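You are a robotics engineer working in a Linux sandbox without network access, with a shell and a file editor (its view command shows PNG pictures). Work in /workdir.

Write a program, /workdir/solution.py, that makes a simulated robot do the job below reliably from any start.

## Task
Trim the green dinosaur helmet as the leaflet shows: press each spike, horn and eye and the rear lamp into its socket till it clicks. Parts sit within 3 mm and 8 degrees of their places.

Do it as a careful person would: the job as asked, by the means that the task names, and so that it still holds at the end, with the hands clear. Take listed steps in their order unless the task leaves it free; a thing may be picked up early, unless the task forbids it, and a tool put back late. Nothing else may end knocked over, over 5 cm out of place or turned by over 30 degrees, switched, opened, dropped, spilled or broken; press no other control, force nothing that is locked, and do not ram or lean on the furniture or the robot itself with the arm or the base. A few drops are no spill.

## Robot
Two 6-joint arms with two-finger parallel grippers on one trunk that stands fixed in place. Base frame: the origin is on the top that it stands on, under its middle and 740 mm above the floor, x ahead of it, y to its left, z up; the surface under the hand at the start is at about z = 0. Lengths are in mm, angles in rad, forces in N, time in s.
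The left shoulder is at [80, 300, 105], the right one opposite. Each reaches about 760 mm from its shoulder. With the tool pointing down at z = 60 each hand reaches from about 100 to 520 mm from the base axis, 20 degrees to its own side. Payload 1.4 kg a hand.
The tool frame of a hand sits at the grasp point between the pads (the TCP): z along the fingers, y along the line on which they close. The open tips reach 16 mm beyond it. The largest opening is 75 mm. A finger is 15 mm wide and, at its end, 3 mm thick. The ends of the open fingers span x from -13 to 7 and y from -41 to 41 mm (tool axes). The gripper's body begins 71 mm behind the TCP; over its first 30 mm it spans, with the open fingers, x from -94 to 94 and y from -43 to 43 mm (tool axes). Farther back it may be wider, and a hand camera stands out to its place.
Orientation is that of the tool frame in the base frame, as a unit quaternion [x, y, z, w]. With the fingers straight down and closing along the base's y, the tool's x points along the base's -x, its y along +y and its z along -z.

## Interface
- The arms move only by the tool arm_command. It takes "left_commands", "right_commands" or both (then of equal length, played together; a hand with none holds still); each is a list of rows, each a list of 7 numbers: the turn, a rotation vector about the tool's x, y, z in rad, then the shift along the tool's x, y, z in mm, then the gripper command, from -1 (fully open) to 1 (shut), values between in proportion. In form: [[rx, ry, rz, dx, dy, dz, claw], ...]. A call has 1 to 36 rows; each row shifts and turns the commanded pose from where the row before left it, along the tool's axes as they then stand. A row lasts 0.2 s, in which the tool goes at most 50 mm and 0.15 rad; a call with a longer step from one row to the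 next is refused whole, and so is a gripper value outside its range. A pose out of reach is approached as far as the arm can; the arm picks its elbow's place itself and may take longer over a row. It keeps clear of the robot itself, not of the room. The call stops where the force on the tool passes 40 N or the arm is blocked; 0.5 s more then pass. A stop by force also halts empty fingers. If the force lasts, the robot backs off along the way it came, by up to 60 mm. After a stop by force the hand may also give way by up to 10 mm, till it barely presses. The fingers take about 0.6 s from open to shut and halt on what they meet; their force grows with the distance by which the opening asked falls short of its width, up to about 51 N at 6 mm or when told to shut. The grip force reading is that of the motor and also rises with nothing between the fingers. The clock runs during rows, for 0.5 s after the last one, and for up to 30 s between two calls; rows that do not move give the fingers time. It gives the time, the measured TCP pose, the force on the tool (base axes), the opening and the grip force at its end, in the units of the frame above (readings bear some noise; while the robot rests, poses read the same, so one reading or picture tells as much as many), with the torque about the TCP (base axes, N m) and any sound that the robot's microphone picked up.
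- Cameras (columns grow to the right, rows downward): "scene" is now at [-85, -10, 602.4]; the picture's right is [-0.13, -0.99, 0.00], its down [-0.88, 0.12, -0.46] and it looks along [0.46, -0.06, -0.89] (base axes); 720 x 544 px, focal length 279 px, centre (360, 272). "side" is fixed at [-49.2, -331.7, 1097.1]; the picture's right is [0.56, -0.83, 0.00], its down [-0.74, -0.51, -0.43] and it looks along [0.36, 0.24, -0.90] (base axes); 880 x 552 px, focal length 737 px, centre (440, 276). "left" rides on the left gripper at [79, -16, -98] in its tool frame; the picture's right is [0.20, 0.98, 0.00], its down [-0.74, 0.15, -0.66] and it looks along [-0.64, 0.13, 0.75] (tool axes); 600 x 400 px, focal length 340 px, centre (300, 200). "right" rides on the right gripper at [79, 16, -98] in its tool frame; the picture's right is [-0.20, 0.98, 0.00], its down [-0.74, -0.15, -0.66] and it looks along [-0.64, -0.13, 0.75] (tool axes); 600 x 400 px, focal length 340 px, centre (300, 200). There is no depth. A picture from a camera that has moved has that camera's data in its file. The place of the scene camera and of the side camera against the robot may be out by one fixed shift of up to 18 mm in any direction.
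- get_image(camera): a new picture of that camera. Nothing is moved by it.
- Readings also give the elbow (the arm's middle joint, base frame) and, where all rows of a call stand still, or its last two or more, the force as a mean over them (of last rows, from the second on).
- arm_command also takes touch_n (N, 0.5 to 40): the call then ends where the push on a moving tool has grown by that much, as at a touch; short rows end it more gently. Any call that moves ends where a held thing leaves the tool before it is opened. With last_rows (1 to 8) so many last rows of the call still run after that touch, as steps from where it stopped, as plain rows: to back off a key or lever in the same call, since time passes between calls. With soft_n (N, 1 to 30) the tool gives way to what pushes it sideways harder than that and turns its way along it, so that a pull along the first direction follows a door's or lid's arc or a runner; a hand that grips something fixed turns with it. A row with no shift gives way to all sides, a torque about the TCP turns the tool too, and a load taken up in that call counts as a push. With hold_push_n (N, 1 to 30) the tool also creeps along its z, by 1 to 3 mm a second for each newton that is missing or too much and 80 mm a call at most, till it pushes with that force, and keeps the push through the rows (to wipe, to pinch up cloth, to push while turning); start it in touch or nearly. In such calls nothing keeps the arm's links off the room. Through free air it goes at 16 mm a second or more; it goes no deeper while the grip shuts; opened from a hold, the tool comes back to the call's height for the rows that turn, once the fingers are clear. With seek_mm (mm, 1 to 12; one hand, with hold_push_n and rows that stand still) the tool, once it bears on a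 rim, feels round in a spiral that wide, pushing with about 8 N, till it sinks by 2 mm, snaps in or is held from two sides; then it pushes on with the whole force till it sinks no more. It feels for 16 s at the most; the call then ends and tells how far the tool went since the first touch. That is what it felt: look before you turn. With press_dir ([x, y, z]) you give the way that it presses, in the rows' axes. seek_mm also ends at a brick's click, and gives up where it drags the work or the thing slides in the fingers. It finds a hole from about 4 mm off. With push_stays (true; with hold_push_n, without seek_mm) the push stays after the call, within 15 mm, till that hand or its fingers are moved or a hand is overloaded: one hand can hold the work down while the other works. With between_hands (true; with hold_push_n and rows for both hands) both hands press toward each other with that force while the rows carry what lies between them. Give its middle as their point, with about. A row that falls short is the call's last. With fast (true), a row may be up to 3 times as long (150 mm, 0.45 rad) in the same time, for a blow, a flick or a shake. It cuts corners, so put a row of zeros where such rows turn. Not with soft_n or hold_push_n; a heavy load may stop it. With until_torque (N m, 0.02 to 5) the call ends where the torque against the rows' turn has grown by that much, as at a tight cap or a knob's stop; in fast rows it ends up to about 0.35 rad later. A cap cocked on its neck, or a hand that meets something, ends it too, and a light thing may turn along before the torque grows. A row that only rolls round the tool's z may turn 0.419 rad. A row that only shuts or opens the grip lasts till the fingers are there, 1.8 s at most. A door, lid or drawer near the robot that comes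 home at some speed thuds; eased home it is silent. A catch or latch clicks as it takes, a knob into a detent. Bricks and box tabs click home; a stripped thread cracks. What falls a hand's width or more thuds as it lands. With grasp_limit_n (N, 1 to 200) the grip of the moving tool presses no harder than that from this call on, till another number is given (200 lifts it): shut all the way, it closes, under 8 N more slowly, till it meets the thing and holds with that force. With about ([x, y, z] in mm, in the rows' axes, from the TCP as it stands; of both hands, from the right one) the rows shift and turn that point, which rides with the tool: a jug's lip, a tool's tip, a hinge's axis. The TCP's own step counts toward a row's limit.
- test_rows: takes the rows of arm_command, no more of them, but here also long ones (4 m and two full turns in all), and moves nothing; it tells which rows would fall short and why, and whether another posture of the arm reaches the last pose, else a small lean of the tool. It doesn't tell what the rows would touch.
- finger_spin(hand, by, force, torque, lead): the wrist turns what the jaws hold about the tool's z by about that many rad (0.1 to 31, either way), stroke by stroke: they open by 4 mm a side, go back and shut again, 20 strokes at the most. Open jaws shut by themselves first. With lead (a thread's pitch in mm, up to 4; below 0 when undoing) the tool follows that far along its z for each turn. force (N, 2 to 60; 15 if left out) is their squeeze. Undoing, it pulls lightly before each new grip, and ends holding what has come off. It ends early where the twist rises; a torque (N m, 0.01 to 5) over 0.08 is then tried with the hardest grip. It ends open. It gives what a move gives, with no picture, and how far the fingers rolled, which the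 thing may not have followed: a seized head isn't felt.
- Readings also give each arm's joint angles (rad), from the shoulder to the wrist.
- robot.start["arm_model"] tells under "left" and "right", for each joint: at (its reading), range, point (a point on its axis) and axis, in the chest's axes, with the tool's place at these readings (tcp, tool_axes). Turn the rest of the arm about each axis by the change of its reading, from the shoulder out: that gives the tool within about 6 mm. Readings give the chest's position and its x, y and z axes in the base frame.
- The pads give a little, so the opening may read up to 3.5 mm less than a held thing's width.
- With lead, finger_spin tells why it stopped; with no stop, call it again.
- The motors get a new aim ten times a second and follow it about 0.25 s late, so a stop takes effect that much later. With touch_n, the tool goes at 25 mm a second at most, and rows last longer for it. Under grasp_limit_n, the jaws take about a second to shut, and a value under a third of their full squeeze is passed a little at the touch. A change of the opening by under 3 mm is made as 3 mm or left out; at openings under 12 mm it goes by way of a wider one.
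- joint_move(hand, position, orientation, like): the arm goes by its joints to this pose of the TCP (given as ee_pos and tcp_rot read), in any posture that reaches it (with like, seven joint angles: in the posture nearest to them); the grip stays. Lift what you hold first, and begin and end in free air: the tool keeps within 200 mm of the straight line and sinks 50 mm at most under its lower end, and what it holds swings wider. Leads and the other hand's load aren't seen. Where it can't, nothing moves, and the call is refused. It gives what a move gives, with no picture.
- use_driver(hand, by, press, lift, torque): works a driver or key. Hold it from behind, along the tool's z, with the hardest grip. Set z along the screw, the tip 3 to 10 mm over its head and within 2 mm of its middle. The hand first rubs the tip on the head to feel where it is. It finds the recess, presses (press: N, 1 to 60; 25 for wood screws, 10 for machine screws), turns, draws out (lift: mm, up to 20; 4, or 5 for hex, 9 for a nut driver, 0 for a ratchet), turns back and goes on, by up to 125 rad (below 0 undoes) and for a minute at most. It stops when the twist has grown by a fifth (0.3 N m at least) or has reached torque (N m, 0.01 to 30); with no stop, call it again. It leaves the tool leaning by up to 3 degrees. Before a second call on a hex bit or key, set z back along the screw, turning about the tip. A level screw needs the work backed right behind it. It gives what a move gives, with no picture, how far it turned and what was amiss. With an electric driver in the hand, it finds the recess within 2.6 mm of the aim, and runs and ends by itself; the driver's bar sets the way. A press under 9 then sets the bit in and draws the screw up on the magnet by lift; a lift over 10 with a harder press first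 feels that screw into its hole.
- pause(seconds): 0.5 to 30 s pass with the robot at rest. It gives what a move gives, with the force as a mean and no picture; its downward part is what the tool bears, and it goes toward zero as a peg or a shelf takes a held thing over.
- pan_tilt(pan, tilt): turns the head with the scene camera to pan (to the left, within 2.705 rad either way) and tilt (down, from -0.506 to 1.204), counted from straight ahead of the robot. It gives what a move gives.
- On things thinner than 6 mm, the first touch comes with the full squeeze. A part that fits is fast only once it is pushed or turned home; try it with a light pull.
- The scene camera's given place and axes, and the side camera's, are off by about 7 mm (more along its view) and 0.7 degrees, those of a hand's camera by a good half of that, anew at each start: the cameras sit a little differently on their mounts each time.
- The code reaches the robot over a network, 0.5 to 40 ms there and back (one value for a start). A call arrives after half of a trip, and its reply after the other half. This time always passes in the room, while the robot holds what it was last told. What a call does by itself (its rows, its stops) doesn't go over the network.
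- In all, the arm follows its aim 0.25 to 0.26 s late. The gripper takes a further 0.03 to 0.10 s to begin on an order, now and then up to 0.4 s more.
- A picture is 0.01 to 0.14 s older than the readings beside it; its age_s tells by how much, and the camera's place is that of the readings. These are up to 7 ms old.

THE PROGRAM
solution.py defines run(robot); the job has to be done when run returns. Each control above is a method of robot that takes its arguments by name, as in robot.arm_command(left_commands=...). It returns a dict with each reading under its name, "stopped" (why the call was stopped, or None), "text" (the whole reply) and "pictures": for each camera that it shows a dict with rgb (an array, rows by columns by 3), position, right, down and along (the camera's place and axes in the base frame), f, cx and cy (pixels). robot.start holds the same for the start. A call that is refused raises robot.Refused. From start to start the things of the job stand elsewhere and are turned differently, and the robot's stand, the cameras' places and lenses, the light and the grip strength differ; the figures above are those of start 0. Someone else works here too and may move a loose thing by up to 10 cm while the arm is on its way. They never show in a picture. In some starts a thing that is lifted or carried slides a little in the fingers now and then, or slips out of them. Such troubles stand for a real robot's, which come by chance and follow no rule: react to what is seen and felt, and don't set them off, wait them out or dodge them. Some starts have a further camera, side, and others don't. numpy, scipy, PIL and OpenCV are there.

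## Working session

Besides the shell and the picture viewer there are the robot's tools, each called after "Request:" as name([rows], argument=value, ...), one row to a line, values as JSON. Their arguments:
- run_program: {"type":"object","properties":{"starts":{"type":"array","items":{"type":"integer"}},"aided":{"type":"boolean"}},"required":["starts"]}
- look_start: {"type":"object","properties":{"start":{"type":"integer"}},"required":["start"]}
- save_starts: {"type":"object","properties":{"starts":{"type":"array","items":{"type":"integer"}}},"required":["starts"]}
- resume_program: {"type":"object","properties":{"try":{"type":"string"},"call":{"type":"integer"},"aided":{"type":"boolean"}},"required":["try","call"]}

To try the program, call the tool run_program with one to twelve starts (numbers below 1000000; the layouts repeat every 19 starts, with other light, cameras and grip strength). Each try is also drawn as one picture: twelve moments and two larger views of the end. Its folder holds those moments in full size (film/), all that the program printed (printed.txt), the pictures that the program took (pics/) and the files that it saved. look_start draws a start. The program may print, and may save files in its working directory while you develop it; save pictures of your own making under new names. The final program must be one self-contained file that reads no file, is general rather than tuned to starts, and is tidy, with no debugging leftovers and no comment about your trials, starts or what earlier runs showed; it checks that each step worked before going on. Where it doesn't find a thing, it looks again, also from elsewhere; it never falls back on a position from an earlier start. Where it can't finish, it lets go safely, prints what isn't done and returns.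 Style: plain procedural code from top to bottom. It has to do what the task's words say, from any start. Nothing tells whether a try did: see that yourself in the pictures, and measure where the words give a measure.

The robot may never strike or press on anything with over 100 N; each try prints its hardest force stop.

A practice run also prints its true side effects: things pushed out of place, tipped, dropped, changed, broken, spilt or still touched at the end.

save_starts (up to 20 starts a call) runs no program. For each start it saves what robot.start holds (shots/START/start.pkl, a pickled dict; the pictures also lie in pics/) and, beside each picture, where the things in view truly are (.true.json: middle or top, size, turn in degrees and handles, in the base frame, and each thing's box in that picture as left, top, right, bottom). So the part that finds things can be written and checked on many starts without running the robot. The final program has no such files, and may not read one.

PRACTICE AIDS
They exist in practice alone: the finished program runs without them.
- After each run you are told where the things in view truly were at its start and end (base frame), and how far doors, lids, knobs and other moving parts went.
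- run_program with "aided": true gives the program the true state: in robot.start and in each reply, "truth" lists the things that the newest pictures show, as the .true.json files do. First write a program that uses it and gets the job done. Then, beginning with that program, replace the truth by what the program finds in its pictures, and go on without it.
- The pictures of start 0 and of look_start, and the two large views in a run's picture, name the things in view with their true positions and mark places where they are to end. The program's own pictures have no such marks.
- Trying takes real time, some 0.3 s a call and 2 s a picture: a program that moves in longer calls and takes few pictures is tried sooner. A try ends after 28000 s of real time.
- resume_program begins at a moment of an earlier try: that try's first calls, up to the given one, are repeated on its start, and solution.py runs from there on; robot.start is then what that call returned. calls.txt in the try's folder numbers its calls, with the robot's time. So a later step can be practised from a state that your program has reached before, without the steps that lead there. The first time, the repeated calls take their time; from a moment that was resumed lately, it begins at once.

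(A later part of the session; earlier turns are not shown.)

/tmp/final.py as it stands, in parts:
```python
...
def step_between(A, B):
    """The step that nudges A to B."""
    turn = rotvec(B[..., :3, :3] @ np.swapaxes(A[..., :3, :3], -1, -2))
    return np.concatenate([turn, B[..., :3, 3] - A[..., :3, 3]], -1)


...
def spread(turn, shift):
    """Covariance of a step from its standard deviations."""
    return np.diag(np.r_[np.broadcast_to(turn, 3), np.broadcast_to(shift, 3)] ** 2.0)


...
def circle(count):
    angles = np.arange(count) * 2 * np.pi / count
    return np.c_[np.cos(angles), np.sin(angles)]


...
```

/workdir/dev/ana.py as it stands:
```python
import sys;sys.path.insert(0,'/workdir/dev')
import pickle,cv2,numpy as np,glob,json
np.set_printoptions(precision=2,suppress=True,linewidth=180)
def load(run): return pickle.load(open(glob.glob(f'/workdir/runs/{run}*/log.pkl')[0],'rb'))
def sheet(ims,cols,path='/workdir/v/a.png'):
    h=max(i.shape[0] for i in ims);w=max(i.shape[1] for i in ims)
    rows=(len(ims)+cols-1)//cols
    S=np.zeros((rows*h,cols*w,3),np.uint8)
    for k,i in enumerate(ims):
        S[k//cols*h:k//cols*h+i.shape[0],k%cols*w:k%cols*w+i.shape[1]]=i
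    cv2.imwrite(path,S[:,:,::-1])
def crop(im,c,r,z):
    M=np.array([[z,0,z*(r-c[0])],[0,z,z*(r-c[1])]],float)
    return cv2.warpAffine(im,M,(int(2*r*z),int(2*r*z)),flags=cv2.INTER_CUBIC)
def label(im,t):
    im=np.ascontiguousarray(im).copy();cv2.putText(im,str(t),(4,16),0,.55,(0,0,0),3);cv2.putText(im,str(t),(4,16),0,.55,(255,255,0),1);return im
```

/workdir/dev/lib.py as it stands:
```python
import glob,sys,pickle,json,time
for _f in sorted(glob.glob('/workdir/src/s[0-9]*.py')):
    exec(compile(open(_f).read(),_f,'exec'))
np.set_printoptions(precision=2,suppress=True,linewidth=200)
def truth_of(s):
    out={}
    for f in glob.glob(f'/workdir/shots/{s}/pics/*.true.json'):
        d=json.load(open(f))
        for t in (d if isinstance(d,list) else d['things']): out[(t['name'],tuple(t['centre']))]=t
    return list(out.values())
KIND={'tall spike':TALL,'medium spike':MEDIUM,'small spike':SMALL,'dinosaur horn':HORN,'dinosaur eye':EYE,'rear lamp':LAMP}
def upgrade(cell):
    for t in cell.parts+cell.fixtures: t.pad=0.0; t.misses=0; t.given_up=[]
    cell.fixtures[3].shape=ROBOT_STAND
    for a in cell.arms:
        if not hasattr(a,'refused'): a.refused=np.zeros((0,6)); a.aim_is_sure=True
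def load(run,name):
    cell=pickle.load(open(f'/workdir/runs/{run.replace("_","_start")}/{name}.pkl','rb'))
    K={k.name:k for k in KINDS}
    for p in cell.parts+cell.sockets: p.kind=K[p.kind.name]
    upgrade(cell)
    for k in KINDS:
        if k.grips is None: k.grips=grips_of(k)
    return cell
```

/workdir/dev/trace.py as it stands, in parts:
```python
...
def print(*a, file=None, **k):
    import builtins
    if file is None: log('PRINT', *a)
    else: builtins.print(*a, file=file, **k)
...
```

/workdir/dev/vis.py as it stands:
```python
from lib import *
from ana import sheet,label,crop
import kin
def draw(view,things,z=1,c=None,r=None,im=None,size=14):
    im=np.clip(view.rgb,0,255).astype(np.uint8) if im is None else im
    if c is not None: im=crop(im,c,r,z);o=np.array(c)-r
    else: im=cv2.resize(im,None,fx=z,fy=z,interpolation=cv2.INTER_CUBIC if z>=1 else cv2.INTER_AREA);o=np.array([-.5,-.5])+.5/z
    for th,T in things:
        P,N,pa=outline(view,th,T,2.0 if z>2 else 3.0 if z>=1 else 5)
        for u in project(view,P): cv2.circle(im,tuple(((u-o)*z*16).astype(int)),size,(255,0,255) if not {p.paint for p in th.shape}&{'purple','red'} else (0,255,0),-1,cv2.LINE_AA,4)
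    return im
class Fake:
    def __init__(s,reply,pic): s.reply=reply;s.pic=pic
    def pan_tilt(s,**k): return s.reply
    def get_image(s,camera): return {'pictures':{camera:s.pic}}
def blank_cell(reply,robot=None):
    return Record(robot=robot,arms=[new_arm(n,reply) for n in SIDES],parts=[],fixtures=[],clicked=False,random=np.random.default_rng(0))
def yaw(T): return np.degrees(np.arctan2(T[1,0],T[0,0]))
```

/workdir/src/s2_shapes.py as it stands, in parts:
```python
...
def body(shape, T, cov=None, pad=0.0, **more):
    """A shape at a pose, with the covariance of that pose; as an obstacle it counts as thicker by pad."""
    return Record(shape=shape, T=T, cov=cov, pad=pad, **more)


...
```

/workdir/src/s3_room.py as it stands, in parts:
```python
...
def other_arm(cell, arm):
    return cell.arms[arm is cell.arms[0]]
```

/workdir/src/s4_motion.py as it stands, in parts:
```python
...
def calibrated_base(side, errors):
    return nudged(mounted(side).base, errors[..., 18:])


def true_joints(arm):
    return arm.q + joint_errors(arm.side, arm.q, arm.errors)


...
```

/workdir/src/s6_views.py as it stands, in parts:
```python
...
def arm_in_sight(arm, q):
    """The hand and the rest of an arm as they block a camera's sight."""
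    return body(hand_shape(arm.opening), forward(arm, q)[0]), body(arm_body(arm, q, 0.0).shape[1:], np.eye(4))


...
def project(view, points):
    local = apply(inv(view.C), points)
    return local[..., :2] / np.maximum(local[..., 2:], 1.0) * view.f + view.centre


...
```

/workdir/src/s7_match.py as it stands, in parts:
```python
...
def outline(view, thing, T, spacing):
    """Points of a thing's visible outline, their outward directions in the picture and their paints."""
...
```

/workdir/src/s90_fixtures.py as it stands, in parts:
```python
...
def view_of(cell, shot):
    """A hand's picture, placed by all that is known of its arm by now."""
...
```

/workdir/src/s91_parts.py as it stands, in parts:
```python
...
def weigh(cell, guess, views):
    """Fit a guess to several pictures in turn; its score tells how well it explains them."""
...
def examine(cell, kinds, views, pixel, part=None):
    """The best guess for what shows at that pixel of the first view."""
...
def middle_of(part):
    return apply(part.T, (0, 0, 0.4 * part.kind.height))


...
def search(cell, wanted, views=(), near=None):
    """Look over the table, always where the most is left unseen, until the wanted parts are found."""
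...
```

```bash
cd /workdir; sed -n 680,730p runs/030_start54/trace.txt | cut -c1-170; echo ------; sed -n 640,668p runs/030_start44/trace.txt | cut -c1-170; echo -----; sed -n 905,955p runs/030_start65/trace.txt | cut -c1-130
```

```text
 1596 #1046  second 0.52/31 [ 1.0 -0.4  0.9][ 3.9  2.0 -5.1] ov253
 1596 #1046   TAP from [1.9 1.4 2.7] read [-1.7  0.9 -3.1] seen [-1.9 -1.5 -8.0] W
 1598 #1047   push F 20.4 side 5.8 depth -0.8 side 0.5 turn 0.6 w25.7 
 1598 #1048  anchor green 0.67/266 hand [-0.3  0.2 -0.3][-0.8 -2.2  1.0] thing  
 1598 #1048  held 0.51/93 w25.7 change [1.1 2.9 0.8][ 0.4 -0.0  0.3] vs plan [0.1 1.2 0.1][-1.3  0.3 -2.9] ov254
 1598 #1049  anchor green 0.64/305 hand [0.0 0.0 0.1][-0.2 -0.1 -0.0] thing  
 1598 #1049  second 0.60/29 [ 1.6 -1.2  0.8][ 3.8  2.0 -5.2] ov255
 1598 #1049   more from [1.7 1.7 2.8] read [-1.7  1.5 -3.8] seen [-3.0 -1.4 -8.0] W
 1600 #1051  anchor green 0.67/265 hand [-0.2 -0.0 -0.1][ 0.2 -1.3  0.4] thing  
 1600 #1051  held 0.51/94 w25.7 change [1.6 0.0 1.1][-0.2 -0.0  0.0] vs plan [0.1 0.4 0.1][-1.5  0.3 -2.9] ov256
 1600 #1052  anchor green 0.65/305 hand [-0.0  0.0  0.0][ 0.0 -0.2  0.1] thing  
 1600 #1052  second 0.60/30 [ 1.5 -0.9  1.0][ 3.8  1.9 -5.3] ov257
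 1600 #1052   more from [0.8 1.8 2.9] read [-2.8  1.2 -2.2] seen [-2.9 -1.6 -8.1] W
 1600 #1052   OPEN tip -1.1 
 1606 #1057   push F 5.2 side 1.8 depth -7.3 side 7.9 turn 2.9 w0.0 
 1607 #1058   push F 11.3 side 3.3 depth -1.2 side 0.8 turn 0.6 w0.0 
 1608 #1059   push F 14.9 side 3.2 depth -1.1 side 1.1 turn 0.4 w0.0 
 1609 #1060   push F 20.9 side 4.1 depth -0.8 side 1.5 turn 0.7 w0.0 
 1611 #1061   push F 24.0 side 4.0 depth -1.2 side 2.1 turn 0.8 w0.0 
 1612 #1062   push F 28.8 side 3.7 depth -1.9 side 2.5 turn 1.3 w0.0 
 1613 #1064  anchor green 0.66/325 hand [-0.1 -0.0 -0.8][-0.9  0.7 -0.0] thing  
 1613 #1064 SETBACK the eye has slipped
 1613 #1064  held 0.66/325 w0.0 change [0.0 0.0 0.0][0.0 0.0 0.0] vs plan [0.0 0.3 0.0][-2.7  0.0  0.2] ov258
 1613 #1064   DRAWOUT
 1617 #1069 PRINT Trying again: the eye has slipped
 1633 #1078 search [ 235.0 -255.0   24.0]
 1633 #1078  examine eye 0.28 [283.2 -95.4  25.5] ov259
 1633 #1078  examine eye 0.30 [ 232.4 -193.8   29.4] ov260
 1633 #1078  examine horn 0.55 [ 246.4 -137.2   25.5] ov261
 1633 #1078  examine eye 0.64 [ 240.0 -127.3   29.4] ov262
 1654 #1087  examine eye 0.73 [ 246.7 -122.6   28.1] ov263
 1654 #1087 inspect eye [ 246.7 -122.6   28.1] tilt 93 moved [ 6.7  4.6 -1.3]
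 1654 #1087 SHOVE eye [ 246.7 -122.6   28.1]
 1673 #1093  anchor white 0.80/44 hand [-0.1 -0.0  0.0][0.3 0.6 0.0] thing [ 1.1  0.3 -0.5][-0.2 -0.6  0.0] ov264
 1676 #1095   settle 2 0.4
 1681 #1098  shoved to [ 221.3 -160.5   28.1]
 1702 #1107  examine horn 0.44 [ 220.1 -192.3    9.3] ov265
 1702 #1107  examine eye 0.68 [ 213.3 -211.2   13.4] ov266
 1702 #1107 SETBACK the eye is not where it was
 1702 #1107 PRINT Trying again: the eye is not where it was
 1712 #1110 CHECK True 0.67 [0.0 0.0 0.0][0.0 0.0 0.0]
 1728 #1117  examine eye 0.67 [ 211.8 -211.3   13.5] ov267
 1728 #1117 inspect eye [ 211.9 -211.4   13.3] tilt 93 moved [-1.4 -0.2 -0.1]
 1728 #1117 PICK eye right w27 p80 c0.5 ->T 13.2 [204.3 120.0  13.6]
 1758 #1122  anchor blue 0.70/21 hand [0.0 0.0 0.0][0.0 0.0 0.0] thing  ov268
 1758 #1122  anchor white 0.75/61 hand [-0.1  0.1  0.0][-0.8  0.7  0.1] thing [ 1.1 -0.1  1.9][ 0.8 -0.8 -0.0] ov269
 1760 #1123 SETBACK the right arm fell short
 1760 #1123 PRINT Trying again: the right arm fell short
 1769 #1133  examine eye 0.70 [ 212.3 -212.5   13.3] ov270
 1769 #1133 inspect eye [ 212.3 -212.5   13.3] tilt 92 moved [-0.4 -0.3 -0.0]
 1769 #1133 PICK eye right w27 p90 c0.0 ->T 12.9 [ 203.7 -557.9   13.6]
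------
 1624 #981  held 0.68/14 w25.0 change [-0.0 -1.8  0.6][-0.1 -1.2  1.5] vs plan [-0.0 -1.2  0.5][-0.5 -1.1  0.3] ov235
 1624 #981   TAP from [ 0.0 -0.0  4.0] read [ 1.2 -1.1 -6.3] seen [ 3.5 -4.0 -2.7] -
 1625 #982   push F 9.3 side 1.2 depth -2.5 side 1.6 turn 0.5 w25.0 
 1625 #983  anchor green 0.48/470 hand [0.3 0.4 0.9][-3.9 -4.3  1.6] thing  
 1625 #983  held 0.54/12 w25.0 change [-0.0  1.1 -0.5][1.7 1.1 0.1] vs plan [-0.0 -0.1  0.0][1.2 0.0 0.4] ov236
 1625 #983   more from [ 1.8 -1.1  3.8] read [ 2.1 -3.4 -8.8] seen [ 3.5 -3.4 -5.0] -
 1628 #984 STOP stopped in row 6 (left hand): the arm was blocked; the commanded pose is now the measured one
 1628 #984 SETBACK the left arm was stopped: stopped in row 6 (left hand): the arm was blocked; the commanded pose is now the measured one
 1628 #984 PRINT While pressing: the left arm was stopped: stopped in row 6 (left hand): the arm was blocked; the commanded pose is now the measured one
 1628 #984   push F 0.3 side 0.8 depth 2.0 side 6.0 turn 2.0 w25.0 
 1628 #985  anchor green 0.34/497 hand [ 0.6  0.7 -0.6][-4.7  3.1 -0.9] thing  
 1628 #985  held 0.00/0 w25.0 change [0.0 0.0 0.0][0.0 0.0 0.0] vs plan [-0.0 -0.1  0.0][1.2 0.0 0.4] ov237
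 1628 #985   more from [ 1.4 -0.0  2.1] read [ 8.4 -3.3 -8.1] seen [ 5.4 -8.3 -6.9] -
 1628 #985   OPEN tip 2.3 
 1633 #990   push F 8.9 side 1.6 depth -9.7 side 1.0 turn 2.0 w0.0 
 1635 #991 STOP stopped in row 6 (left hand): the arm was blocked (hand on something outside); the commanded pose is now the measured one
 1635 #991 SETBACK the left arm was stopped: stopped in row 6 (left hand): the arm was blocked (hand on something outside); the commanded pose is now the measured one
 1635 #991 PRINT While pressing: the left arm was stopped: stopped in row 6 (left hand): the arm was blocked (hand on something outside); the commanded pose is now the me
 1635 #991   push F 0.1 side 0.6 depth 3.4 side 1.7 turn 1.1 w0.0 
 1635 #992  anchor green 0.45/465 hand [1.2 0.4 0.7][-1.9 -2.5 -1.4] thing  
 1635 #992 SETBACK the eye has slipped
 1635 #992  held 0.45/465 w0.0 change [0.0 0.0 0.0][0.0 0.0 0.0] vs plan [0.0 0.2 0.0][3.2 0.0 0.5] ov238
 1635 #992   DRAWOUT
 1639 #997 PRINT Trying again: the eye has slipped
 1654 #1004 search [ 190.0 -300.0   24.0]
 1666 #1009 search [ 205.0 -285.0   24.0]
 1666 #1009  examine eye 0.32 [233.2 -56.7  29.4] ov239
 1666 #1009  examine eye 0.34 [ 392.6 -258.9   24.2] ov240
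 1666 #1009  examine horn 0.58 [ 145.8 -247.5   23.2] ov241
-----
 2370 #1396  examine lamp 0.38 [278.4  19.1  10.8] ov341
 2379 #1401 search [  85.0 -135.0   24.0]
 2379 #1401  examine lamp 0.39 [278.1  19.6  10.8] ov342
 2385 #1404 search [595.0 240.0  24.0]
 2393 #1409 search [ 130.0 -495.0   24.0]
 2402 #1414 search [280.0 150.0  24.0]
 2405 #1416 SETBACK a place is out of sight of both hands
 2410 #1419 search [ 430.0 -645.0   24.0]
 2413 #1422 search [ 280.0 -390.0   24.0]
 2416 #1424 SETBACK a place is out of sight of both hands
 2419 #1427 search [355.0 405.0  24.0]
 2422 #1429 SETBACK no free way for the left arm
 2429 #1432 search [505.0  60.0  24.0]
 2429 #1432  examine lamp 0.38 [276.2  15.2  10.7] ov343
 2440 #1437 search [220.0 270.0  24.0]
 2440 #1437  examine lamp 0.36 [276.1  15.3  10.8] ov344
 2446 #1440 search [ 280.0 -390.0   24.0]
 2446 #1440  examine lamp 0.37 [276.4  15.3  10.8] ov345
 2456 #1445 search [265.0  45.0  24.0]
 2456 #1445  examine lamp 0.48 [279.5  19.9  10.9] ov346
 2456 #1445 SETBACK no loose lamp was found
 2456 #1445 PRINT Trying again: no loose lamp was found
 2467 #1450 search [  85.0 -675.0   24.0]
 2476 #1455 search [160.0  75.0  24.0]
 2476 #1455  examine lamp 0.64 [283.7  19.4  10.3] ov347
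 2488 #1463  examine lamp 0.49 [282.4  22.0  10.9] ov348
 2488 #1463 inspect lamp [282.4  22.0  10.9] tilt 97 moved [-1.4  2.6  0.6]
 2488 #1463 PICK lamp left w28 p45 c2.0 ->T 11.9 [140.0 143.1  20.6]
 2503 #1467  anchor blue 0.79/118 hand [-0.1 -0.5 -0.1][ 0.9 -0.1  0.5] thing  
 2503 #1467  anchor black 0.27/84 hand [0.0 0.0 0.0][0.0 0.0 0.0] thing [0.0 0.0 0.0][0.0 0.0 0.0] ov349
 2503 #1467 SETBACK the lamp is not where it was
 2503 #1467 PRINT Trying again: the lamp is not where it was
 2518 #1477  examine lamp 0.44 [281.9  20.8  11.1] ov350
 2518 #1477 inspect lamp [281.6  20.9  11.2] tilt 100 moved [-0.8 -1.2  0.3]
 2518 #1477 PICK lamp left w28 p230 c2.0 ->T 10.0 [337.3 338.4  20.6]
 2532 #1481  anchor blue 0.82/105 hand [-0.1 -0.5 -0.1][1.0 0.0 0.4] thing  
 2532 #1481  anchor black 0.44/84 hand [0.0 0.0 0.0][0.0 0.0 0.0] thing [0.0 0.0 0.0][0.0 0.0 0.0] ov351
 2532 #1481 SETBACK the lamp is not where it was
 2532 #1481 PRINT Trying again: the lamp is not where it was
 2542 #1487 CHECK True 0.63 [0.0 0.0 0.0][0.0 0.0 0.0]
 2560 #1498  examine lamp 0.35 [282.8  19.2  10.9] ov352
 2560 #1498 inspect lamp [279.5  20.2  12.6] tilt 98 moved [-2.1 -0.7  1.4]
 2560 #1498 PICK lamp left w28 p240 c2.0 ->T 9.1 [337.3 338.4  20.6]
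 2575 #1503  anchor blue 0.81/98 hand [-0.1 -0.6 -0.0][1.5 0.3 0.4] thing  
 2575 #1503  anchor black 0.49/90 hand [ 0.1  0.0 -0.1][-0.7  1.4  1.0] thing [-0.2 -1.4 -1.3][ 2.5 -8.4  0.6] ov353
 2577 #1505  anchor blue 0.79/214 hand [ 0.2 -0.0  0.1][0.6 2.1 0.9] thing  
 2577 #1505  anchor black 0.27/86 hand [0.0 0.0 0.0][0.0 0.0 0.0] thing [0.0 0.0 0.0][0.0 0.0 0.0] ov354
 2577 #1505 SETBACK the lamp is not where it was
 2577 #1505 PRINT Trying again: the lamp is not where it was
 2595 #1515  examine lamp 0.38 [280.7  20.9  11.8] ov355
 2595 #1515 inspect lamp [280.2  20.1  14.5] tilt 98 moved [-1.8  8.3  1.2]
```

```bash
cd /workdir; cat dev/ov.py; python - <<'E'
import cv2,glob,numpy as np
def g(r,n): return cv2.imread(glob.glob(f'runs/030_start{r}/ov/{n:03d}_*')[0])
ims=[g(54,252),g(54,253),g(54,256),g(54,257),g(44,235),g(44,237),g(65,348),g(65,349),g(65,354)]
ims=[cv2.resize(i[40:360,90:510],(480,366)) for i in ims]
cv2.imwrite('v/a.jpg',np.vstack([np.hstack(ims[k:k+3]) for k in (0,3,6)]))
E
```

```text
import sys;sys.path.insert(0,'/workdir/dev')
from ana import *
# usage: ov.py run_dir n1 n2 ... [full]
d=glob.glob(f'/workdir/runs/{sys.argv[1]}*')[0] if '_' not in sys.argv[1] else '/workdir/runs/'+sys.argv[1].replace('_','_start');ims=[];full='full' in sys.argv
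for n in sys.argv[2:]:
    if n=='full': continue
    if '_' in n: d='/workdir/runs/'+n.replace('_','_start');continue
    f=glob.glob(f'{d}/ov/{int(n):03d}_*')[0];im=cv2.imread(f)[:,:,::-1]
    ims.append(label(im if full else im[60:360,150:450],n))
sheet(ims,2 if full else 4)
```

View /workdir/v/a.jpg

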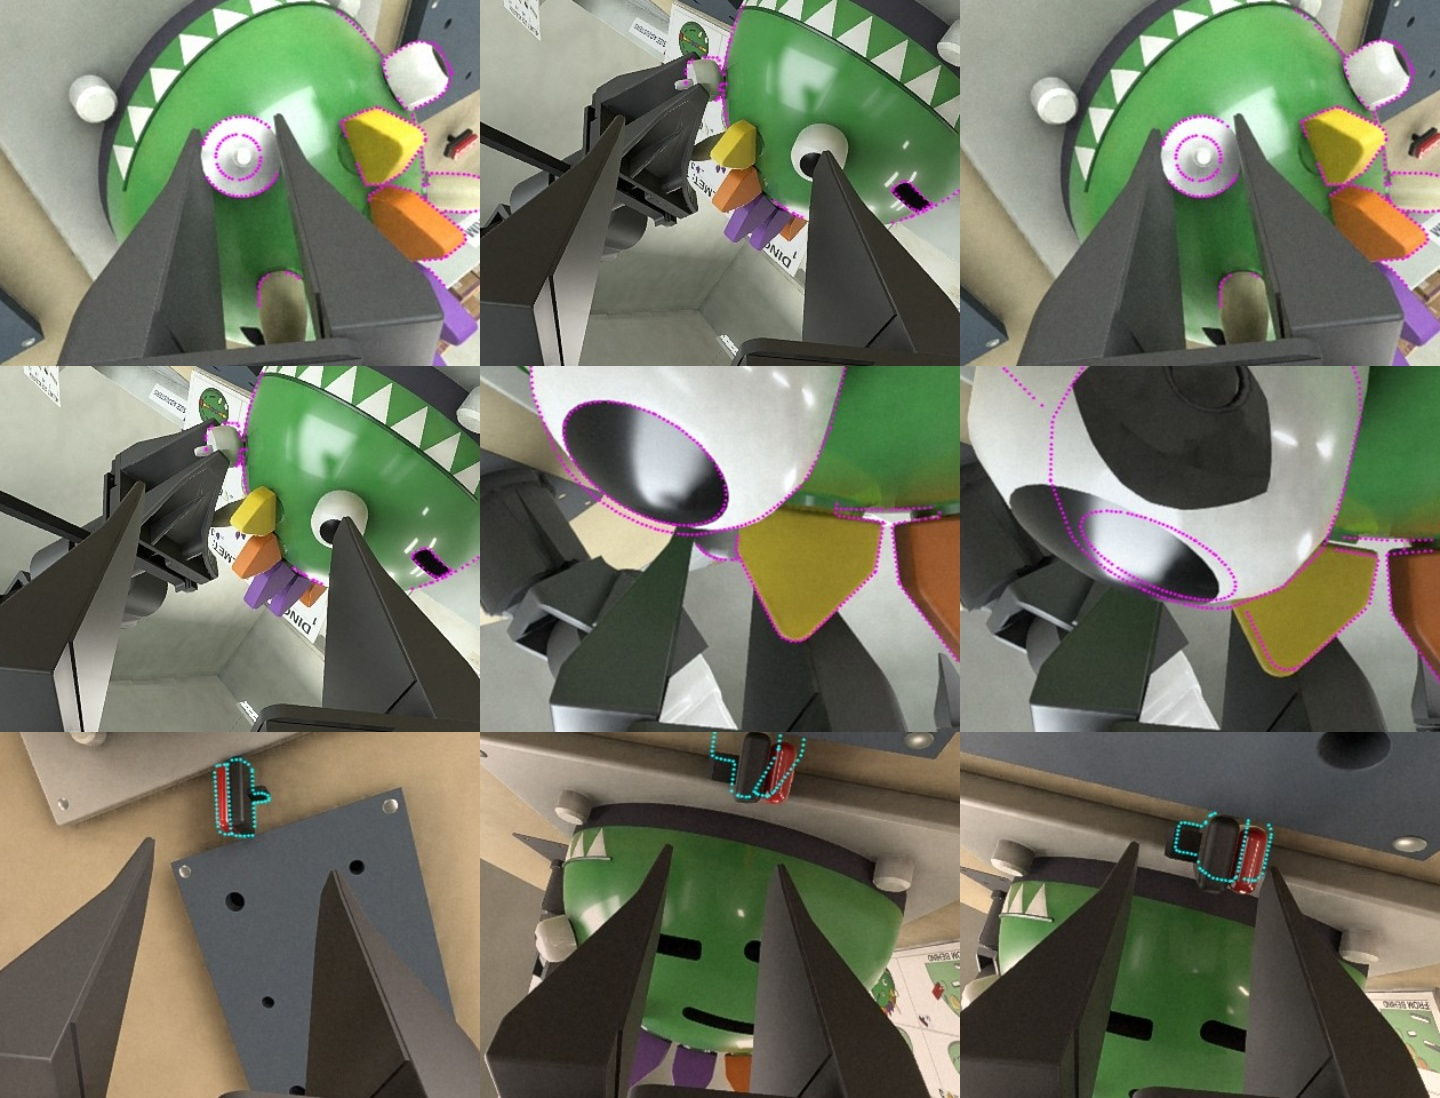

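```bash
cd /workdir; sed -n 570,680p runs/030_start54/trace.txt | grep -v "anchor\|settle\|push\|watch" | cut -c1-135; echo -----;  sed -n 520,700p runs/030_start44/trace.txt | grep  "PICK\|DELIV\|PRINT\|SETD\|inspect\|HEARD" | cut -c1-135
```

```text
 1277 #863   more from [-0.0  0.0  4.0] read [ -0.7   1.3 -12.0] seen [ 1.9  0.7 -7.5] -
 1278 #864 HEARD ['heard: snap']
 1280 #865   OPEN tip 4.4 clicked
 1335 #880  examine eye 0.87 [ 486.4 -529.0   19.9] ov214
 1335 #880 inspect eye [ 486.4 -529.0   19.9] tilt 179 moved [-0.3 -2.0  0.4]
 1335 #880 PICK eye right w27 p230 c0.0 ->T 6.4 [ 196.3 -562.1   13.6]
 1360 #890 SETBACK the fingers do not get down beside the eye
 1360 #890 PRINT Trying again: the fingers do not get down beside the eye
 1382 #903  examine eye 0.85 [ 487.0 -524.2   19.9] ov217
 1382 #903 inspect eye [ 487.0 -524.2   19.9] tilt 178 moved [-1.3  4.1  1.0]
 1382 #903 PICK eye right w27 p230 c0.0 ->T 6.7 [ 196.3 -562.1   13.6]
 1412 #917  held 0.75/62 w25.2 change [ 0.1 -0.1 -0.1][-2.0 -0.2 -0.1] vs plan [ 0.1 -0.1 -0.1][-3.3 -0.2 -1.1] ov220
 1412 #917 DELIVER eye right w27 p230 c0.0 ->T 6.6 [ 196.3 -562.1   13.6]
 1431 #921  held 0.81/55 w25.2 change [-0.2 -0.1  0.2][-1.1 -0.2  1.3] vs plan [-0.1 -0.2  0.1][-4.4 -0.4  0.2] ov221
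 1434 #923   OPEN tip -103.2 clicked
 1446 #935  examine eye 0.72 [ 187.9 -568.7   14.9] ov222
 1446 #935 inspect eye [ 187.9 -568.7   14.9] tilt 96 moved [ 0.5 -0.7  4.5]
 1446 #935 PICK eye right w27 p70 c0.5 ->S 2.4 [ 284.6 -130.6   91.6]
 1465 #948  held 0.74/62 w24.3 change [ 0.1  0.4 -0.0][-0.8 -0.5  0.7] vs plan [ 0.1  0.4 -0.0][-1.1 -0.5 -0.0] ov225
 1465 #948 DELIVER eye right w27 p70 c0.5 ->S 2.6 [ 284.6 -130.6   91.6]
 1474 #952  held 0.66/63 w24.3 change [ 0.0 -0.2 -0.0][ 0.3  0.1 -0.6] vs plan [ 0.1  0.2 -0.1][-0.8 -0.4 -0.6] ov226
 1480 #955  held 0.61/62 w24.3 change [ 0.0  0.2 -0.1][ 0.2  0.0 -0.3] vs plan [ 0.1  0.3 -0.2][-0.6 -0.4 -1.0] ov227
 1480 #956  second 0.66/26 [-0.3 -0.4 -0.1][ 2.2 -2.9  3.0] ov228
 1482 #958  held 0.66/63 w24.3 change [-0.0 -0.3 -0.0][-0.2 -0.1  0.2] vs plan [ 0.1  0.6 -0.2][-0.8 -0.5 -0.7] ov229
 1482 #959  second 0.79/20 [-0.5 -0.1 -0.4][ 1.8 -3.2  4.2] ov230
 1489 #966  held 0.00/0 w24.3 change [0.0 0.0 0.0][0.0 0.0 0.0] vs plan [-0.1  1.0  0.2][-0.8 -0.5 -0.7] ov231
 1489 #967  second 0.77/12 [-0.4 -0.3  0.0][ 2.1 -2.3  3.3] ov232
 1489 #967   TAP from [-0.1  0.0  4.0] read [ -1.0   1.6 -11.8] seen [ 4.5 -0.7 -9.2] -
 1491 #969  held 0.00/0 w24.3 change [0.0 0.0 0.0][0.0 0.0 0.0] vs plan [-0.1  1.0  0.2][-0.8 -0.5 -0.7] ov233
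 1491 #970  second 0.00/0 [0.0 0.0 0.0][0.0 0.0 0.0] ov234
 1491 #970   more from [-0.1  0.0  4.0] read [ -1.4   1.6 -13.5] seen [ 4.8 -0.9 -9.8] -
 1494 #972 HEARD ['heard: snap']
 1495 #973   OPEN tip -0.2 clicked
 1527 #991  examine eye 0.56 [249.5 -10.2  10.6] ov235
 1527 #991 inspect eye [249.5 -10.2  10.6] tilt 4 moved [ -7.0 -27.2  -9.2]
 1527 #991 PICK eye right w27 p-35 c0.3 ->S 2.3 [ 283.7 -214.6   91.6]
 1551 #1006  held 0.51/81 w25.7 change [ 0.0 -0.1  0.1][-0.9  0.3 -1.4] vs plan [ 0.0 -0.3  0.1][-1.8  0.3 -2.6] ov238
 1551 #1006 DELIVER eye right w27 p-35 c0.3 ->S 3.2 [ 283.7 -214.6   91.6]
 1563 #1010  held 0.29/125 w25.7 change [ 0.1  0.4 -0.0][ 0.3 -0.0 -0.4] vs plan [0.1 0.1 0.0][-1.5  0.3 -2.9] ov239
 1570 #1014  held 0.30/120 w25.7 change [-0.1  0.9 -0.1][0.2 0.0 0.0] vs plan [ 0.1  1.1 -0.0][-1.3  0.3 -2.9] ov240
 1570 #1015  second 0.50/40 [-0.2  0.1 -0.9][ 5.2  2.7 -4.7] ov241
 1572 #1017  held 0.23/119 w25.7 change [0.0 0.1 0.1][-0.0 -0.0  0.1] vs plan [0.1 1.1 0.1][-1.3  0.3 -2.9] ov242
 1572 #1018  second 0.52/26 [0.4 0.6 0.9][-9.1 -4.8  7.5] ov243
 1579 #1025  held 0.20/148 w25.7 change [ 0.6 -0.6  0.4][ 0.1 -0.0 -0.0] vs plan [0.1 1.4 0.1][-1.3  0.3 -2.9] ov244
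 1579 #1026  second 0.43/28 [ 1.3 -1.6  0.6][ 3.8  1.8 -4.0] ov245
 1579 #1026   TAP from [-0.0  0.0  4.0] read [-9.7  0.7  7.8] seen [-9.9 -2.6 -1.4] -
 1583 #1029  held 0.53/96 w25.7 change [-0.1  0.2 -0.0][0.0 0.0 0.0] vs plan [-0.0  1.6  0.1][-1.2  0.3 -2.9] ov246
 1583 #1030  second 0.61/29 [ 1.2 -1.1  0.2][ 4.5  2.4 -4.4] ov247
 1588 #1035  held 0.53/96 w25.7 change [1.2 0.3 0.5][-0.1  0.0 -0.1] vs plan [0.0 0.8 0.0][-1.4  0.3 -3.0] ov248
 1588 #1036  second 0.50/31 [ 0.8 -1.1  0.3][ 3.8  1.8 -3.4] ov249
 1588 #1036   TAP from [1.2 1.0 3.1] read [-2.4 -0.3 -8.2] seen [-0.7 -0.7 -1.9] -
 1591 #1039  held 0.20/87 w25.7 change [ 0.2 -2.9  0.1][-0.5 -0.0 -0.2] vs plan [ 0.2 -2.0  0.2][-1.8  0.3 -3.1] ov250
 1591 #1040  second 0.49/38 [-0.4 -0.1 -0.4][ 4.6  2.1 -5.0] ov251
 1596 #1045  held 0.51/94 w25.7 change [-0.1  0.3 -0.0][ 0.1  0.0 -0.1] vs plan [ 0.1 -1.7  0.1][-1.7  0.3 -3.2] ov252
 1596 #1046  second 0.52/31 [ 1.0 -0.4  0.9][ 3.9  2.0 -5.1] ov253
-----
 1258 #792 HEARD ['heard: snap']
 1288 #811 inspect eye [277.7 216.2  10.3] tilt 1 moved [-1.1 -1.0 -9.4]
 1288 #811 PICK eye left w27 p50 c0.0 ->T 11.6 [320.0 295.7  13.6]
 1318 #826 SETDOWN
 1351 #844 inspect eye [311.6 294.1   8.9] tilt 43 moved [ 0.6  0.4 -0.6]
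 1351 #844 PICK eye left w27 p65 c0.7 ->S 7.2 [ 190.8 -212.6   92.2]
 1376 #854 DELIVER eye left w27 p65 c0.7 ->S 7.5 [ 190.8 -212.6   92.2]
 1397 #858 PRINT Trying again: the left arm fell short
 1397 #858 DELIVER eye left w27 p65 c0.7 ->S 10.7 [ 190.8 -212.6   92.2]
 1443 #896 PRINT Trying again: the left arm fell short
 1443 #896 DELIVER eye left w27 p65 c0.7 ->T 13.5 [136.3 122.1  13.6]
 1476 #913 inspect eye [158.0 108.6  19.7] tilt 180 moved [ 21.0 -13.3   9.1]
 1476 #913 PICK eye left w27 p230 c0.0 ->T 13.9 [320.0 304.3  13.6]
 1501 #924 DELIVER eye left w27 p230 c0.0 ->T 12.7 [320.0 304.3  13.6]
 1534 #941 PRINT Trying again: the eye is not where it was
 1559 #953 inspect eye [324.0 253.4  12.4] tilt 92 moved [ 0.8  1.0 -0.4]
 1559 #953 PICK eye left w27 p80 c0.5 ->S 9.1 [ 190.8 -212.6   92.2]
 1596 #966 DELIVER eye left w27 p80 c0.5 ->S 12.7 [ 190.8 -212.6   92.2]
 1628 #984 PRINT While pressing: the left arm was stopped: stopped in row 6 (left hand): the arm was blocked; the commanded pose is now
 1635 #991 PRINT While pressing: the left arm was stopped: stopped in row 6 (left hand): the arm was blocked (hand on something outside
 1639 #997 PRINT Trying again: the eye has slipped
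 1717 #1029 inspect eye [ 109.1 -464.8   13.8] tilt 93 moved [ 1.0  0.3 -1.3]
 1717 #1029 PICK eye right w27 p250 c0.0 ->T 13.9 [135.7 120.0  13.6]
 1748 #1040 DELIVER eye right w27 p250 c0.0 ->T 13.7 [135.7 120.0  13.6]
 1791 #1059 inspect eye [131.2 118.2  14.6] tilt 98 moved [ 1.0 -3.8 -0.7]
 1791 #1059 PICK eye left w27 p75 c0.5 ->S 8.5 [ 190.8 -212.6   92.2]
```

```bash
cd /workdir; grep -n "examine eye" runs/030_start54/trace.txt | head -8 | cut -c1-100; python - <<'E'
import cv2,glob,numpy as np
def g(r,n): return cv2.imread(glob.glob(f'runs/030_start{r}/ov/{n:03d}_*')[0])
ims=[g(54,235),g(54,236),g(54,237),g(54,238),g(54,239),g(54,241)]
ims=[cv2.resize(i[40:300,130:470],(442,338)) for i in ims]
cv2.imwrite('v/a.jpg',np.vstack([np.hstack(ims[k:k+3]) for k in (0,3)]))
E
cat dev/e15.py | head -40; head -30 dev/replay.py
```

```text
7:  123 #74  examine eye 0.83 [256.5  17.1  19.8] ov7
8:  123 #74  examine eye 0.71 [ 486.7 -527.1   19.5] ov8
574: 1335 #880  examine eye 0.87 [ 486.4 -529.0   19.9] ov214
584: 1382 #903  examine eye 0.85 [ 487.0 -524.2   19.9] ov217
596: 1446 #935  examine eye 0.72 [ 187.9 -568.7   14.9] ov222
632: 1527 #991  examine eye 0.56 [249.5 -10.2  10.6] ov235
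706: 1633 #1078  examine eye 0.28 [283.2 -95.4  25.5] ov259
707: 1633 #1078  examine eye 0.30 [ 232.4 -193.8   29.4] ov260

def go(cell):
    arm = [a for a in cell.arms if a.held is not None][0]; part = arm.held
    plan = plan_transfer(cell, part, cell.sockets[3]); goal, up = plan.goal, plan.station.up
    travel(cell, arm, shifted(goal, HOVER * up) @ inv(arm.in_hand), up)
    out = []; rng = np.random.default_rng(0)
    for k in range(8):
        view, seen = close_look(cell, arm, [cell.helmet]); see_held(cell, arm, view)
        view.layers.clear()
        out.append(dict(rgb=view.rgb, C=view.C, f=view.f, centre=view.centre, H=cell.helmet.T, P=part.T, hand=view.hand.T, w=arm.opening, truth=TR.truth, goal=goal, cov=view.cov))
        bring_peg(cell, arm, goal, rng.uniform((-3, -3, 4), (3, 3, 20)))
        if k >= 4: bring_peg(cell, arm, goal, rng.uniform((-1, -1, -9), (4, 1, -9)))
    pickle.dump(out, open('log.pkl', 'wb'))
from vis import *
def load_run(run,s):
    D=pickle.load(open(f'/workdir/runs/{run}_start{s}/log.pkl','rb'));return D
def pic_of(r):
    (c,p),=r['pictures'].items();return c,{**p,'rgb':cv2.imdecode(p['rgb'],1)}
if __name__=='__main__':
  for s in (5,11,18):
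    D=load_run('010',s);r=[r for n,k,r in D['calls'] if 'time' in r][-1]
    print(s,r['left_joint angles'],r['right_joint angles'],r['right_ee_pos'])
def rebuild(run,s,upto=None):
    """Redo the finding and the calibration from a log; gives the cell and every shot by call number."""
    D=load_run(run,s);calls=D['calls'];first=[r for n,k,r in calls if 'time' in r][0]
    cell=blank_cell(first);shots={};state=first
    for i,(n,k,r) in enumerate(calls):
        if 'time' in r: state=r;note(cell,r)
        if n!='get_image': continue
        cam,p=pic_of(r);cell.robot=Fake(state,p)
        if cam=='scene':
            if not cell.fixtures: cell.scene=find_fixtures(cell)
            continue
        shots[i]=take_shot(cell,cell.arms[cam=='right'])
        if len(shots)<=22 and (upto is None or i<upto): learn_from(cell,shots[i])
    calibrate(cell,4);cell.robot=None
    return cell,shots,D
```

View /workdir/v/a.jpg

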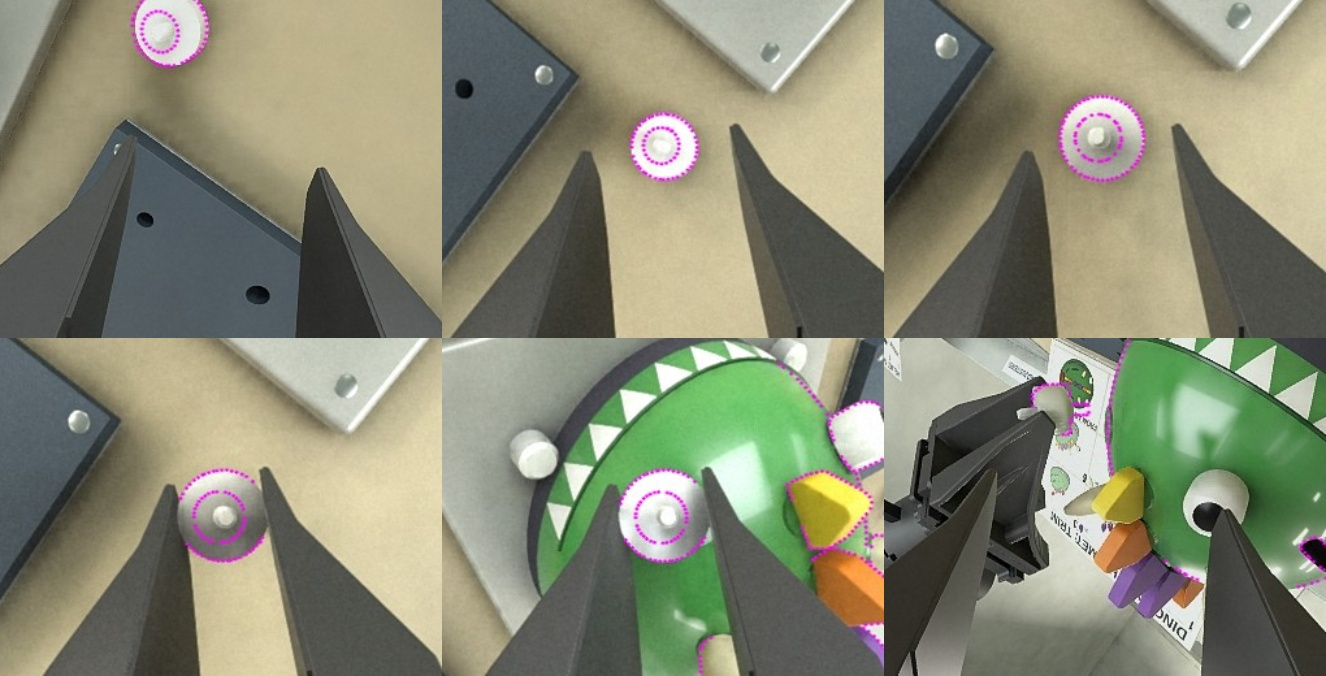

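```bash
cd /workdir; cat > dev/h2.py <<'E'
import glob,re
rows=[]
for f in sorted(glob.glob('runs/0[23]*_start*/trace.txt')):
    if f[5:8]<'026': continue
    L=open(f).read().split('\n')
    for i,l in enumerate(L):
        if 'DELIVER' in l and ('->S' in l or '->H' in l):
            j=i+1; hs=[]; res='ok'
            while j<len(L) and not re.search('DELIVER|PICK|inspect',L[j]):
                m=re.search(r'held (\d\.\d+)/(\d+)',L[j])
                if m: hs.append((float(m[1]),int(m[2])))
                if 'PRINT Trying' in L[j]: res=L[j].split('again:')[1][:40]; break
                j+=1
            if hs and min(h[0] for h in hs[:3] if h[1]>=0)<0.45 and max(h[1] for h in hs[:3])>=25: print(f[5:16],l.split('DELIVER')[1][:34],hs[:4],res)
            rows.append(1)
print(len(rows))
for f in sorted(glob.glob('runs/0[23]*_start*/trace.txt')):
    if f[5:8]<'026': continue
    L=open(f).read().split('\n')
    for i,l in enumerate(L):
        if ' inspect ' in l:
            m=re.search(r'examine .* (\d\.\d\d) ',L[i-1]); mv=[float(x) for x in l.split('moved [')[1][:-1].split()]
            if m and float(m[1])<0.62 : print(f[5:16],m[1],l[12:90])
E
python dev/h2.py | cut -c1-170; ls runs/030_start44/*.pkl | xargs -n1 basename | tr '\n' ' '; grep -n "PICK eye\|DELIVER eye" runs/030_start44/trace.txt | head -4 | cut -c1-110
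```

```text
026_start35  eye right w27 p70 c0.0 ->S 1.9 [  [(0.68, 30), (0.64, 30), (0.0, 0), (0.0, 0)] ok
028_start42  eye left w27 p55 c0.3 ->S 7.2 [ 2 [(0.68, 56), (0.67, 55), (0.32, 54), (0.72, 44)] ok
030_start54  eye right w27 p-35 c0.3 ->S 3.2 [ [(0.29, 125), (0.3, 120), (0.23, 119), (0.2, 148)]  the eye has slipped
467
026_start35 0.60 inspect lamp [527.7 149.5   8.8] tilt 2 moved [ 0.6 -2.2 -0.4]
026_start46 0.40 inspect lamp [273.5  25.6  11.2] tilt 98 moved [-2.6  3.4  0.7]
026_start46 0.49 inspect lamp [274.9  25.5  11.9] tilt 97 moved [ 1.4 -0.1  0.7]
026_start46 0.45 inspect lamp [275.4  24.9  14.5] tilt 95 moved [-0.3  8.9  1.2]
028_start68 0.56 inspect lamp [ 161.1 -556.8   12.7] tilt 93 moved [-0.5  0.3  0.5]
030_start45 0.60 inspect lamp [177.1  -1.5  21.9] tilt 97 moved [ 2.0 -2.4 -0.2]
030_start54 0.56 nspect eye [249.5 -10.2  10.6] tilt 4 moved [ -7.0 -27.2  -9.2]
030_start65 0.49 inspect lamp [282.4  22.0  10.9] tilt 97 moved [-1.4  2.6  0.6]
030_start65 0.44 inspect lamp [281.6  20.9  11.2] tilt 100 moved [-0.8 -1.2  0.3]
030_start65 0.35 inspect lamp [279.5  20.2  12.6] tilt 98 moved [-2.1 -0.7  1.4]
030_start65 0.38 inspect lamp [280.2  20.1  14.5] tilt 98 moved [-1.8  8.3  1.2]
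030_start79 0.57 inspect lamp [ 267.0 -504.8   27.2] tilt 1 moved [2.1 2.4 8.5]
030_start87 0.53 inspect lamp [262.3 -33.0  10.6] tilt 89 moved [-0.8  3.1  0.4]
c1029.pkl c1040.pkl c1059.pkl c1069.pkl c1122.pkl c1132.pkl c1149.pkl c1173.pkl c1186.pkl c120.pkl c132.pkl c175.pkl c188.pkl c207.pkl c218.pkl c259.pkl c271.pkl c290.pkl c311.pkl c321.pkl c337.pkl c351.pkl c392.pkl c404.pkl c421.pkl c437.pkl c466.pkl c477.pkl c516.pkl c528.pkl c545.pkl c558.pkl c584.pkl c598.pkl c648.pkl c661.pkl c69.pkl c712.pkl c722.pkl c759.pkl c770.pkl c79.pkl c811.pkl c844.pkl c854.pkl c858.pkl c896.pkl c913.pkl c924.pkl c953.pkl c966.pkl sends.pkl survey.pkl 505: 1212 #759 PICK eye right w27 p30 c0.3 ->S 1.8 [ 190.7 -128.5   92.1]
510: 1230 #770 DELIVER eye right w27 p30 c0.3 ->S 1.8 [ 190.7 -128.5   92.1]
541: 1288 #811 PICK eye left w27 p50 c0.0 ->T 11.6 [320.0 295.7  13.6]
554: 1351 #844 PICK eye left w27 p65 c0.7 ->S 7.2 [ 190.8 -212.6   92.2]
```

```bash
cd /workdir; cat >> dev/lib.py <<'E'
def views_at(run,cell,calls,opening=60.0):
    """hand views taken at the given trace call numbers (the number after the picture)"""
    d='/workdir/runs/'+run.replace('_','_start')
    gi=[int(l.split()[0]) for l in open(d+'/calls.txt') if 'get_image' in l]
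    files=sorted([f for f in glob.glob(d+'/pics/*.png') if not f.split('/')[-1].startswith('000')],key=lambda f:int(f.split('/')[-1].split('_')[0]))
    sends=pickle.load(open(d+'/sends.pkl','rb')); out=[]
    for c in calls:
        k=max(i for i,x in enumerate(gi) if x<=c) if c>0 else max(i for i,x in enumerate(gi) if x<=-c)-1
        f=files[k]; pic=json.load(open(f[:-3]+'json')); pic['rgb']=cv2.imread(f)[:,:,::-1].copy()
        arm=cell.arms['right' in f.split('/')[-1]]; other=other_arm(cell,arm)
        for a in cell.arms: a.q=[s for s in sends if s[1]==a.name and s[0]<=gi[k]][-1][7]; a.base=calibrated_base(a.side,a.errors)
        out.append(view_of(cell,Record(arm=arm,q=arm.q,opening=opening,other=arm_in_sight(other,true_joints(other)),picture=pic)))
    return out
def draw(view,things,size=100):
    im=np.ascontiguousarray(view.rgb).copy(); c=project(view,things[0].T[:3,3]).astype(int)
    im=cv2.resize(im,None,fx=2,fy=2,interpolation=cv2.INTER_CUBIC)
    for th in things:
        for u in project(view,outline(view,th,th.T,3.0)[0]): cv2.circle(im,tuple(((u*2+0.5)*16).astype(int)),14,(0,255,255),-1,cv2.LINE_AA,4)
    im=cv2.copyMakeBorder(im,600,600,600,600,0); return im[600+2*c[1]-size:600+2*c[1]+size,600+2*c[0]-size:600+2*c[0]+size,::-1]
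E
cat > dev/h3.py <<'E'
import sys; sys.path.insert(0,'/workdir/dev')
from lib import *
print([t for t in truth_of(8) if 'lamp' in t['name']])
cell=load('030_65','c1463'); part=cell.parts[-1]; cell.random=np.random.default_rng(0)
print(cell.jig.T[:3,3],[t.T[:3,3] for t in cell.trays])
ims=[]
for c in (1463,1477,1498,1515):
    views=views_at('030_65',cell,[-c,c])
    g=examine(cell,[LAMP],views,project(views[0],middle_of(part)),part)
    row=[draw(v,[g]) for v in views]
    best=max((weigh(cell,body(g.shape,g.T,spread((0.2,0.2,0.14),(3.5,3.5,3)),kind=g.kind,stands_for=part),views) for _ in range(4)),key=merit)
    print(c,round(g.score,2),round(best.score,2),best.T[:3,3],best.T[2,:3],np.degrees(step_between(g.T,best.T)[:3]))
    ims.append(np.hstack(row+[draw(v,[best]) for v in views]))
cv2.imwrite('v/a.jpg',np.vstack(ims))
E
OMP_NUM_THREADS=1 python dev/h3.py
```

```text
[{'name': 'rear lamp', 'centre': [282.0, 23.0, 19.0], 'size': [42.0, 22.0, 29.0], 'yaw': -101.0, 'tilt': 94, 'foot_top_z': [-1.0, 39.0]}]
[ 270.93 -121.01    0.  ] [array([272.64, 147.68,  -0.21]), array([ 270.2 , -391.68,   -0.01])]
1463 0.49 0.68 [281.35  21.17  15.1 ] [-0.91  0.39 -0.15] [15.61 -2.69  2.4 ]
1477 0.44 0.61 [281.54  20.53  15.64] [-0.89  0.44 -0.14] [18.55 -1.61  3.31]
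1498 0.35 0.64 [280.02  19.76  17.2 ] [-0.9   0.42 -0.13] [20.4  -4.41  5.91]
1515 0.38 0.5 [280.02  20.4   15.95] [-0.93  0.34 -0.13] [15.8   0.21  1.15]
```

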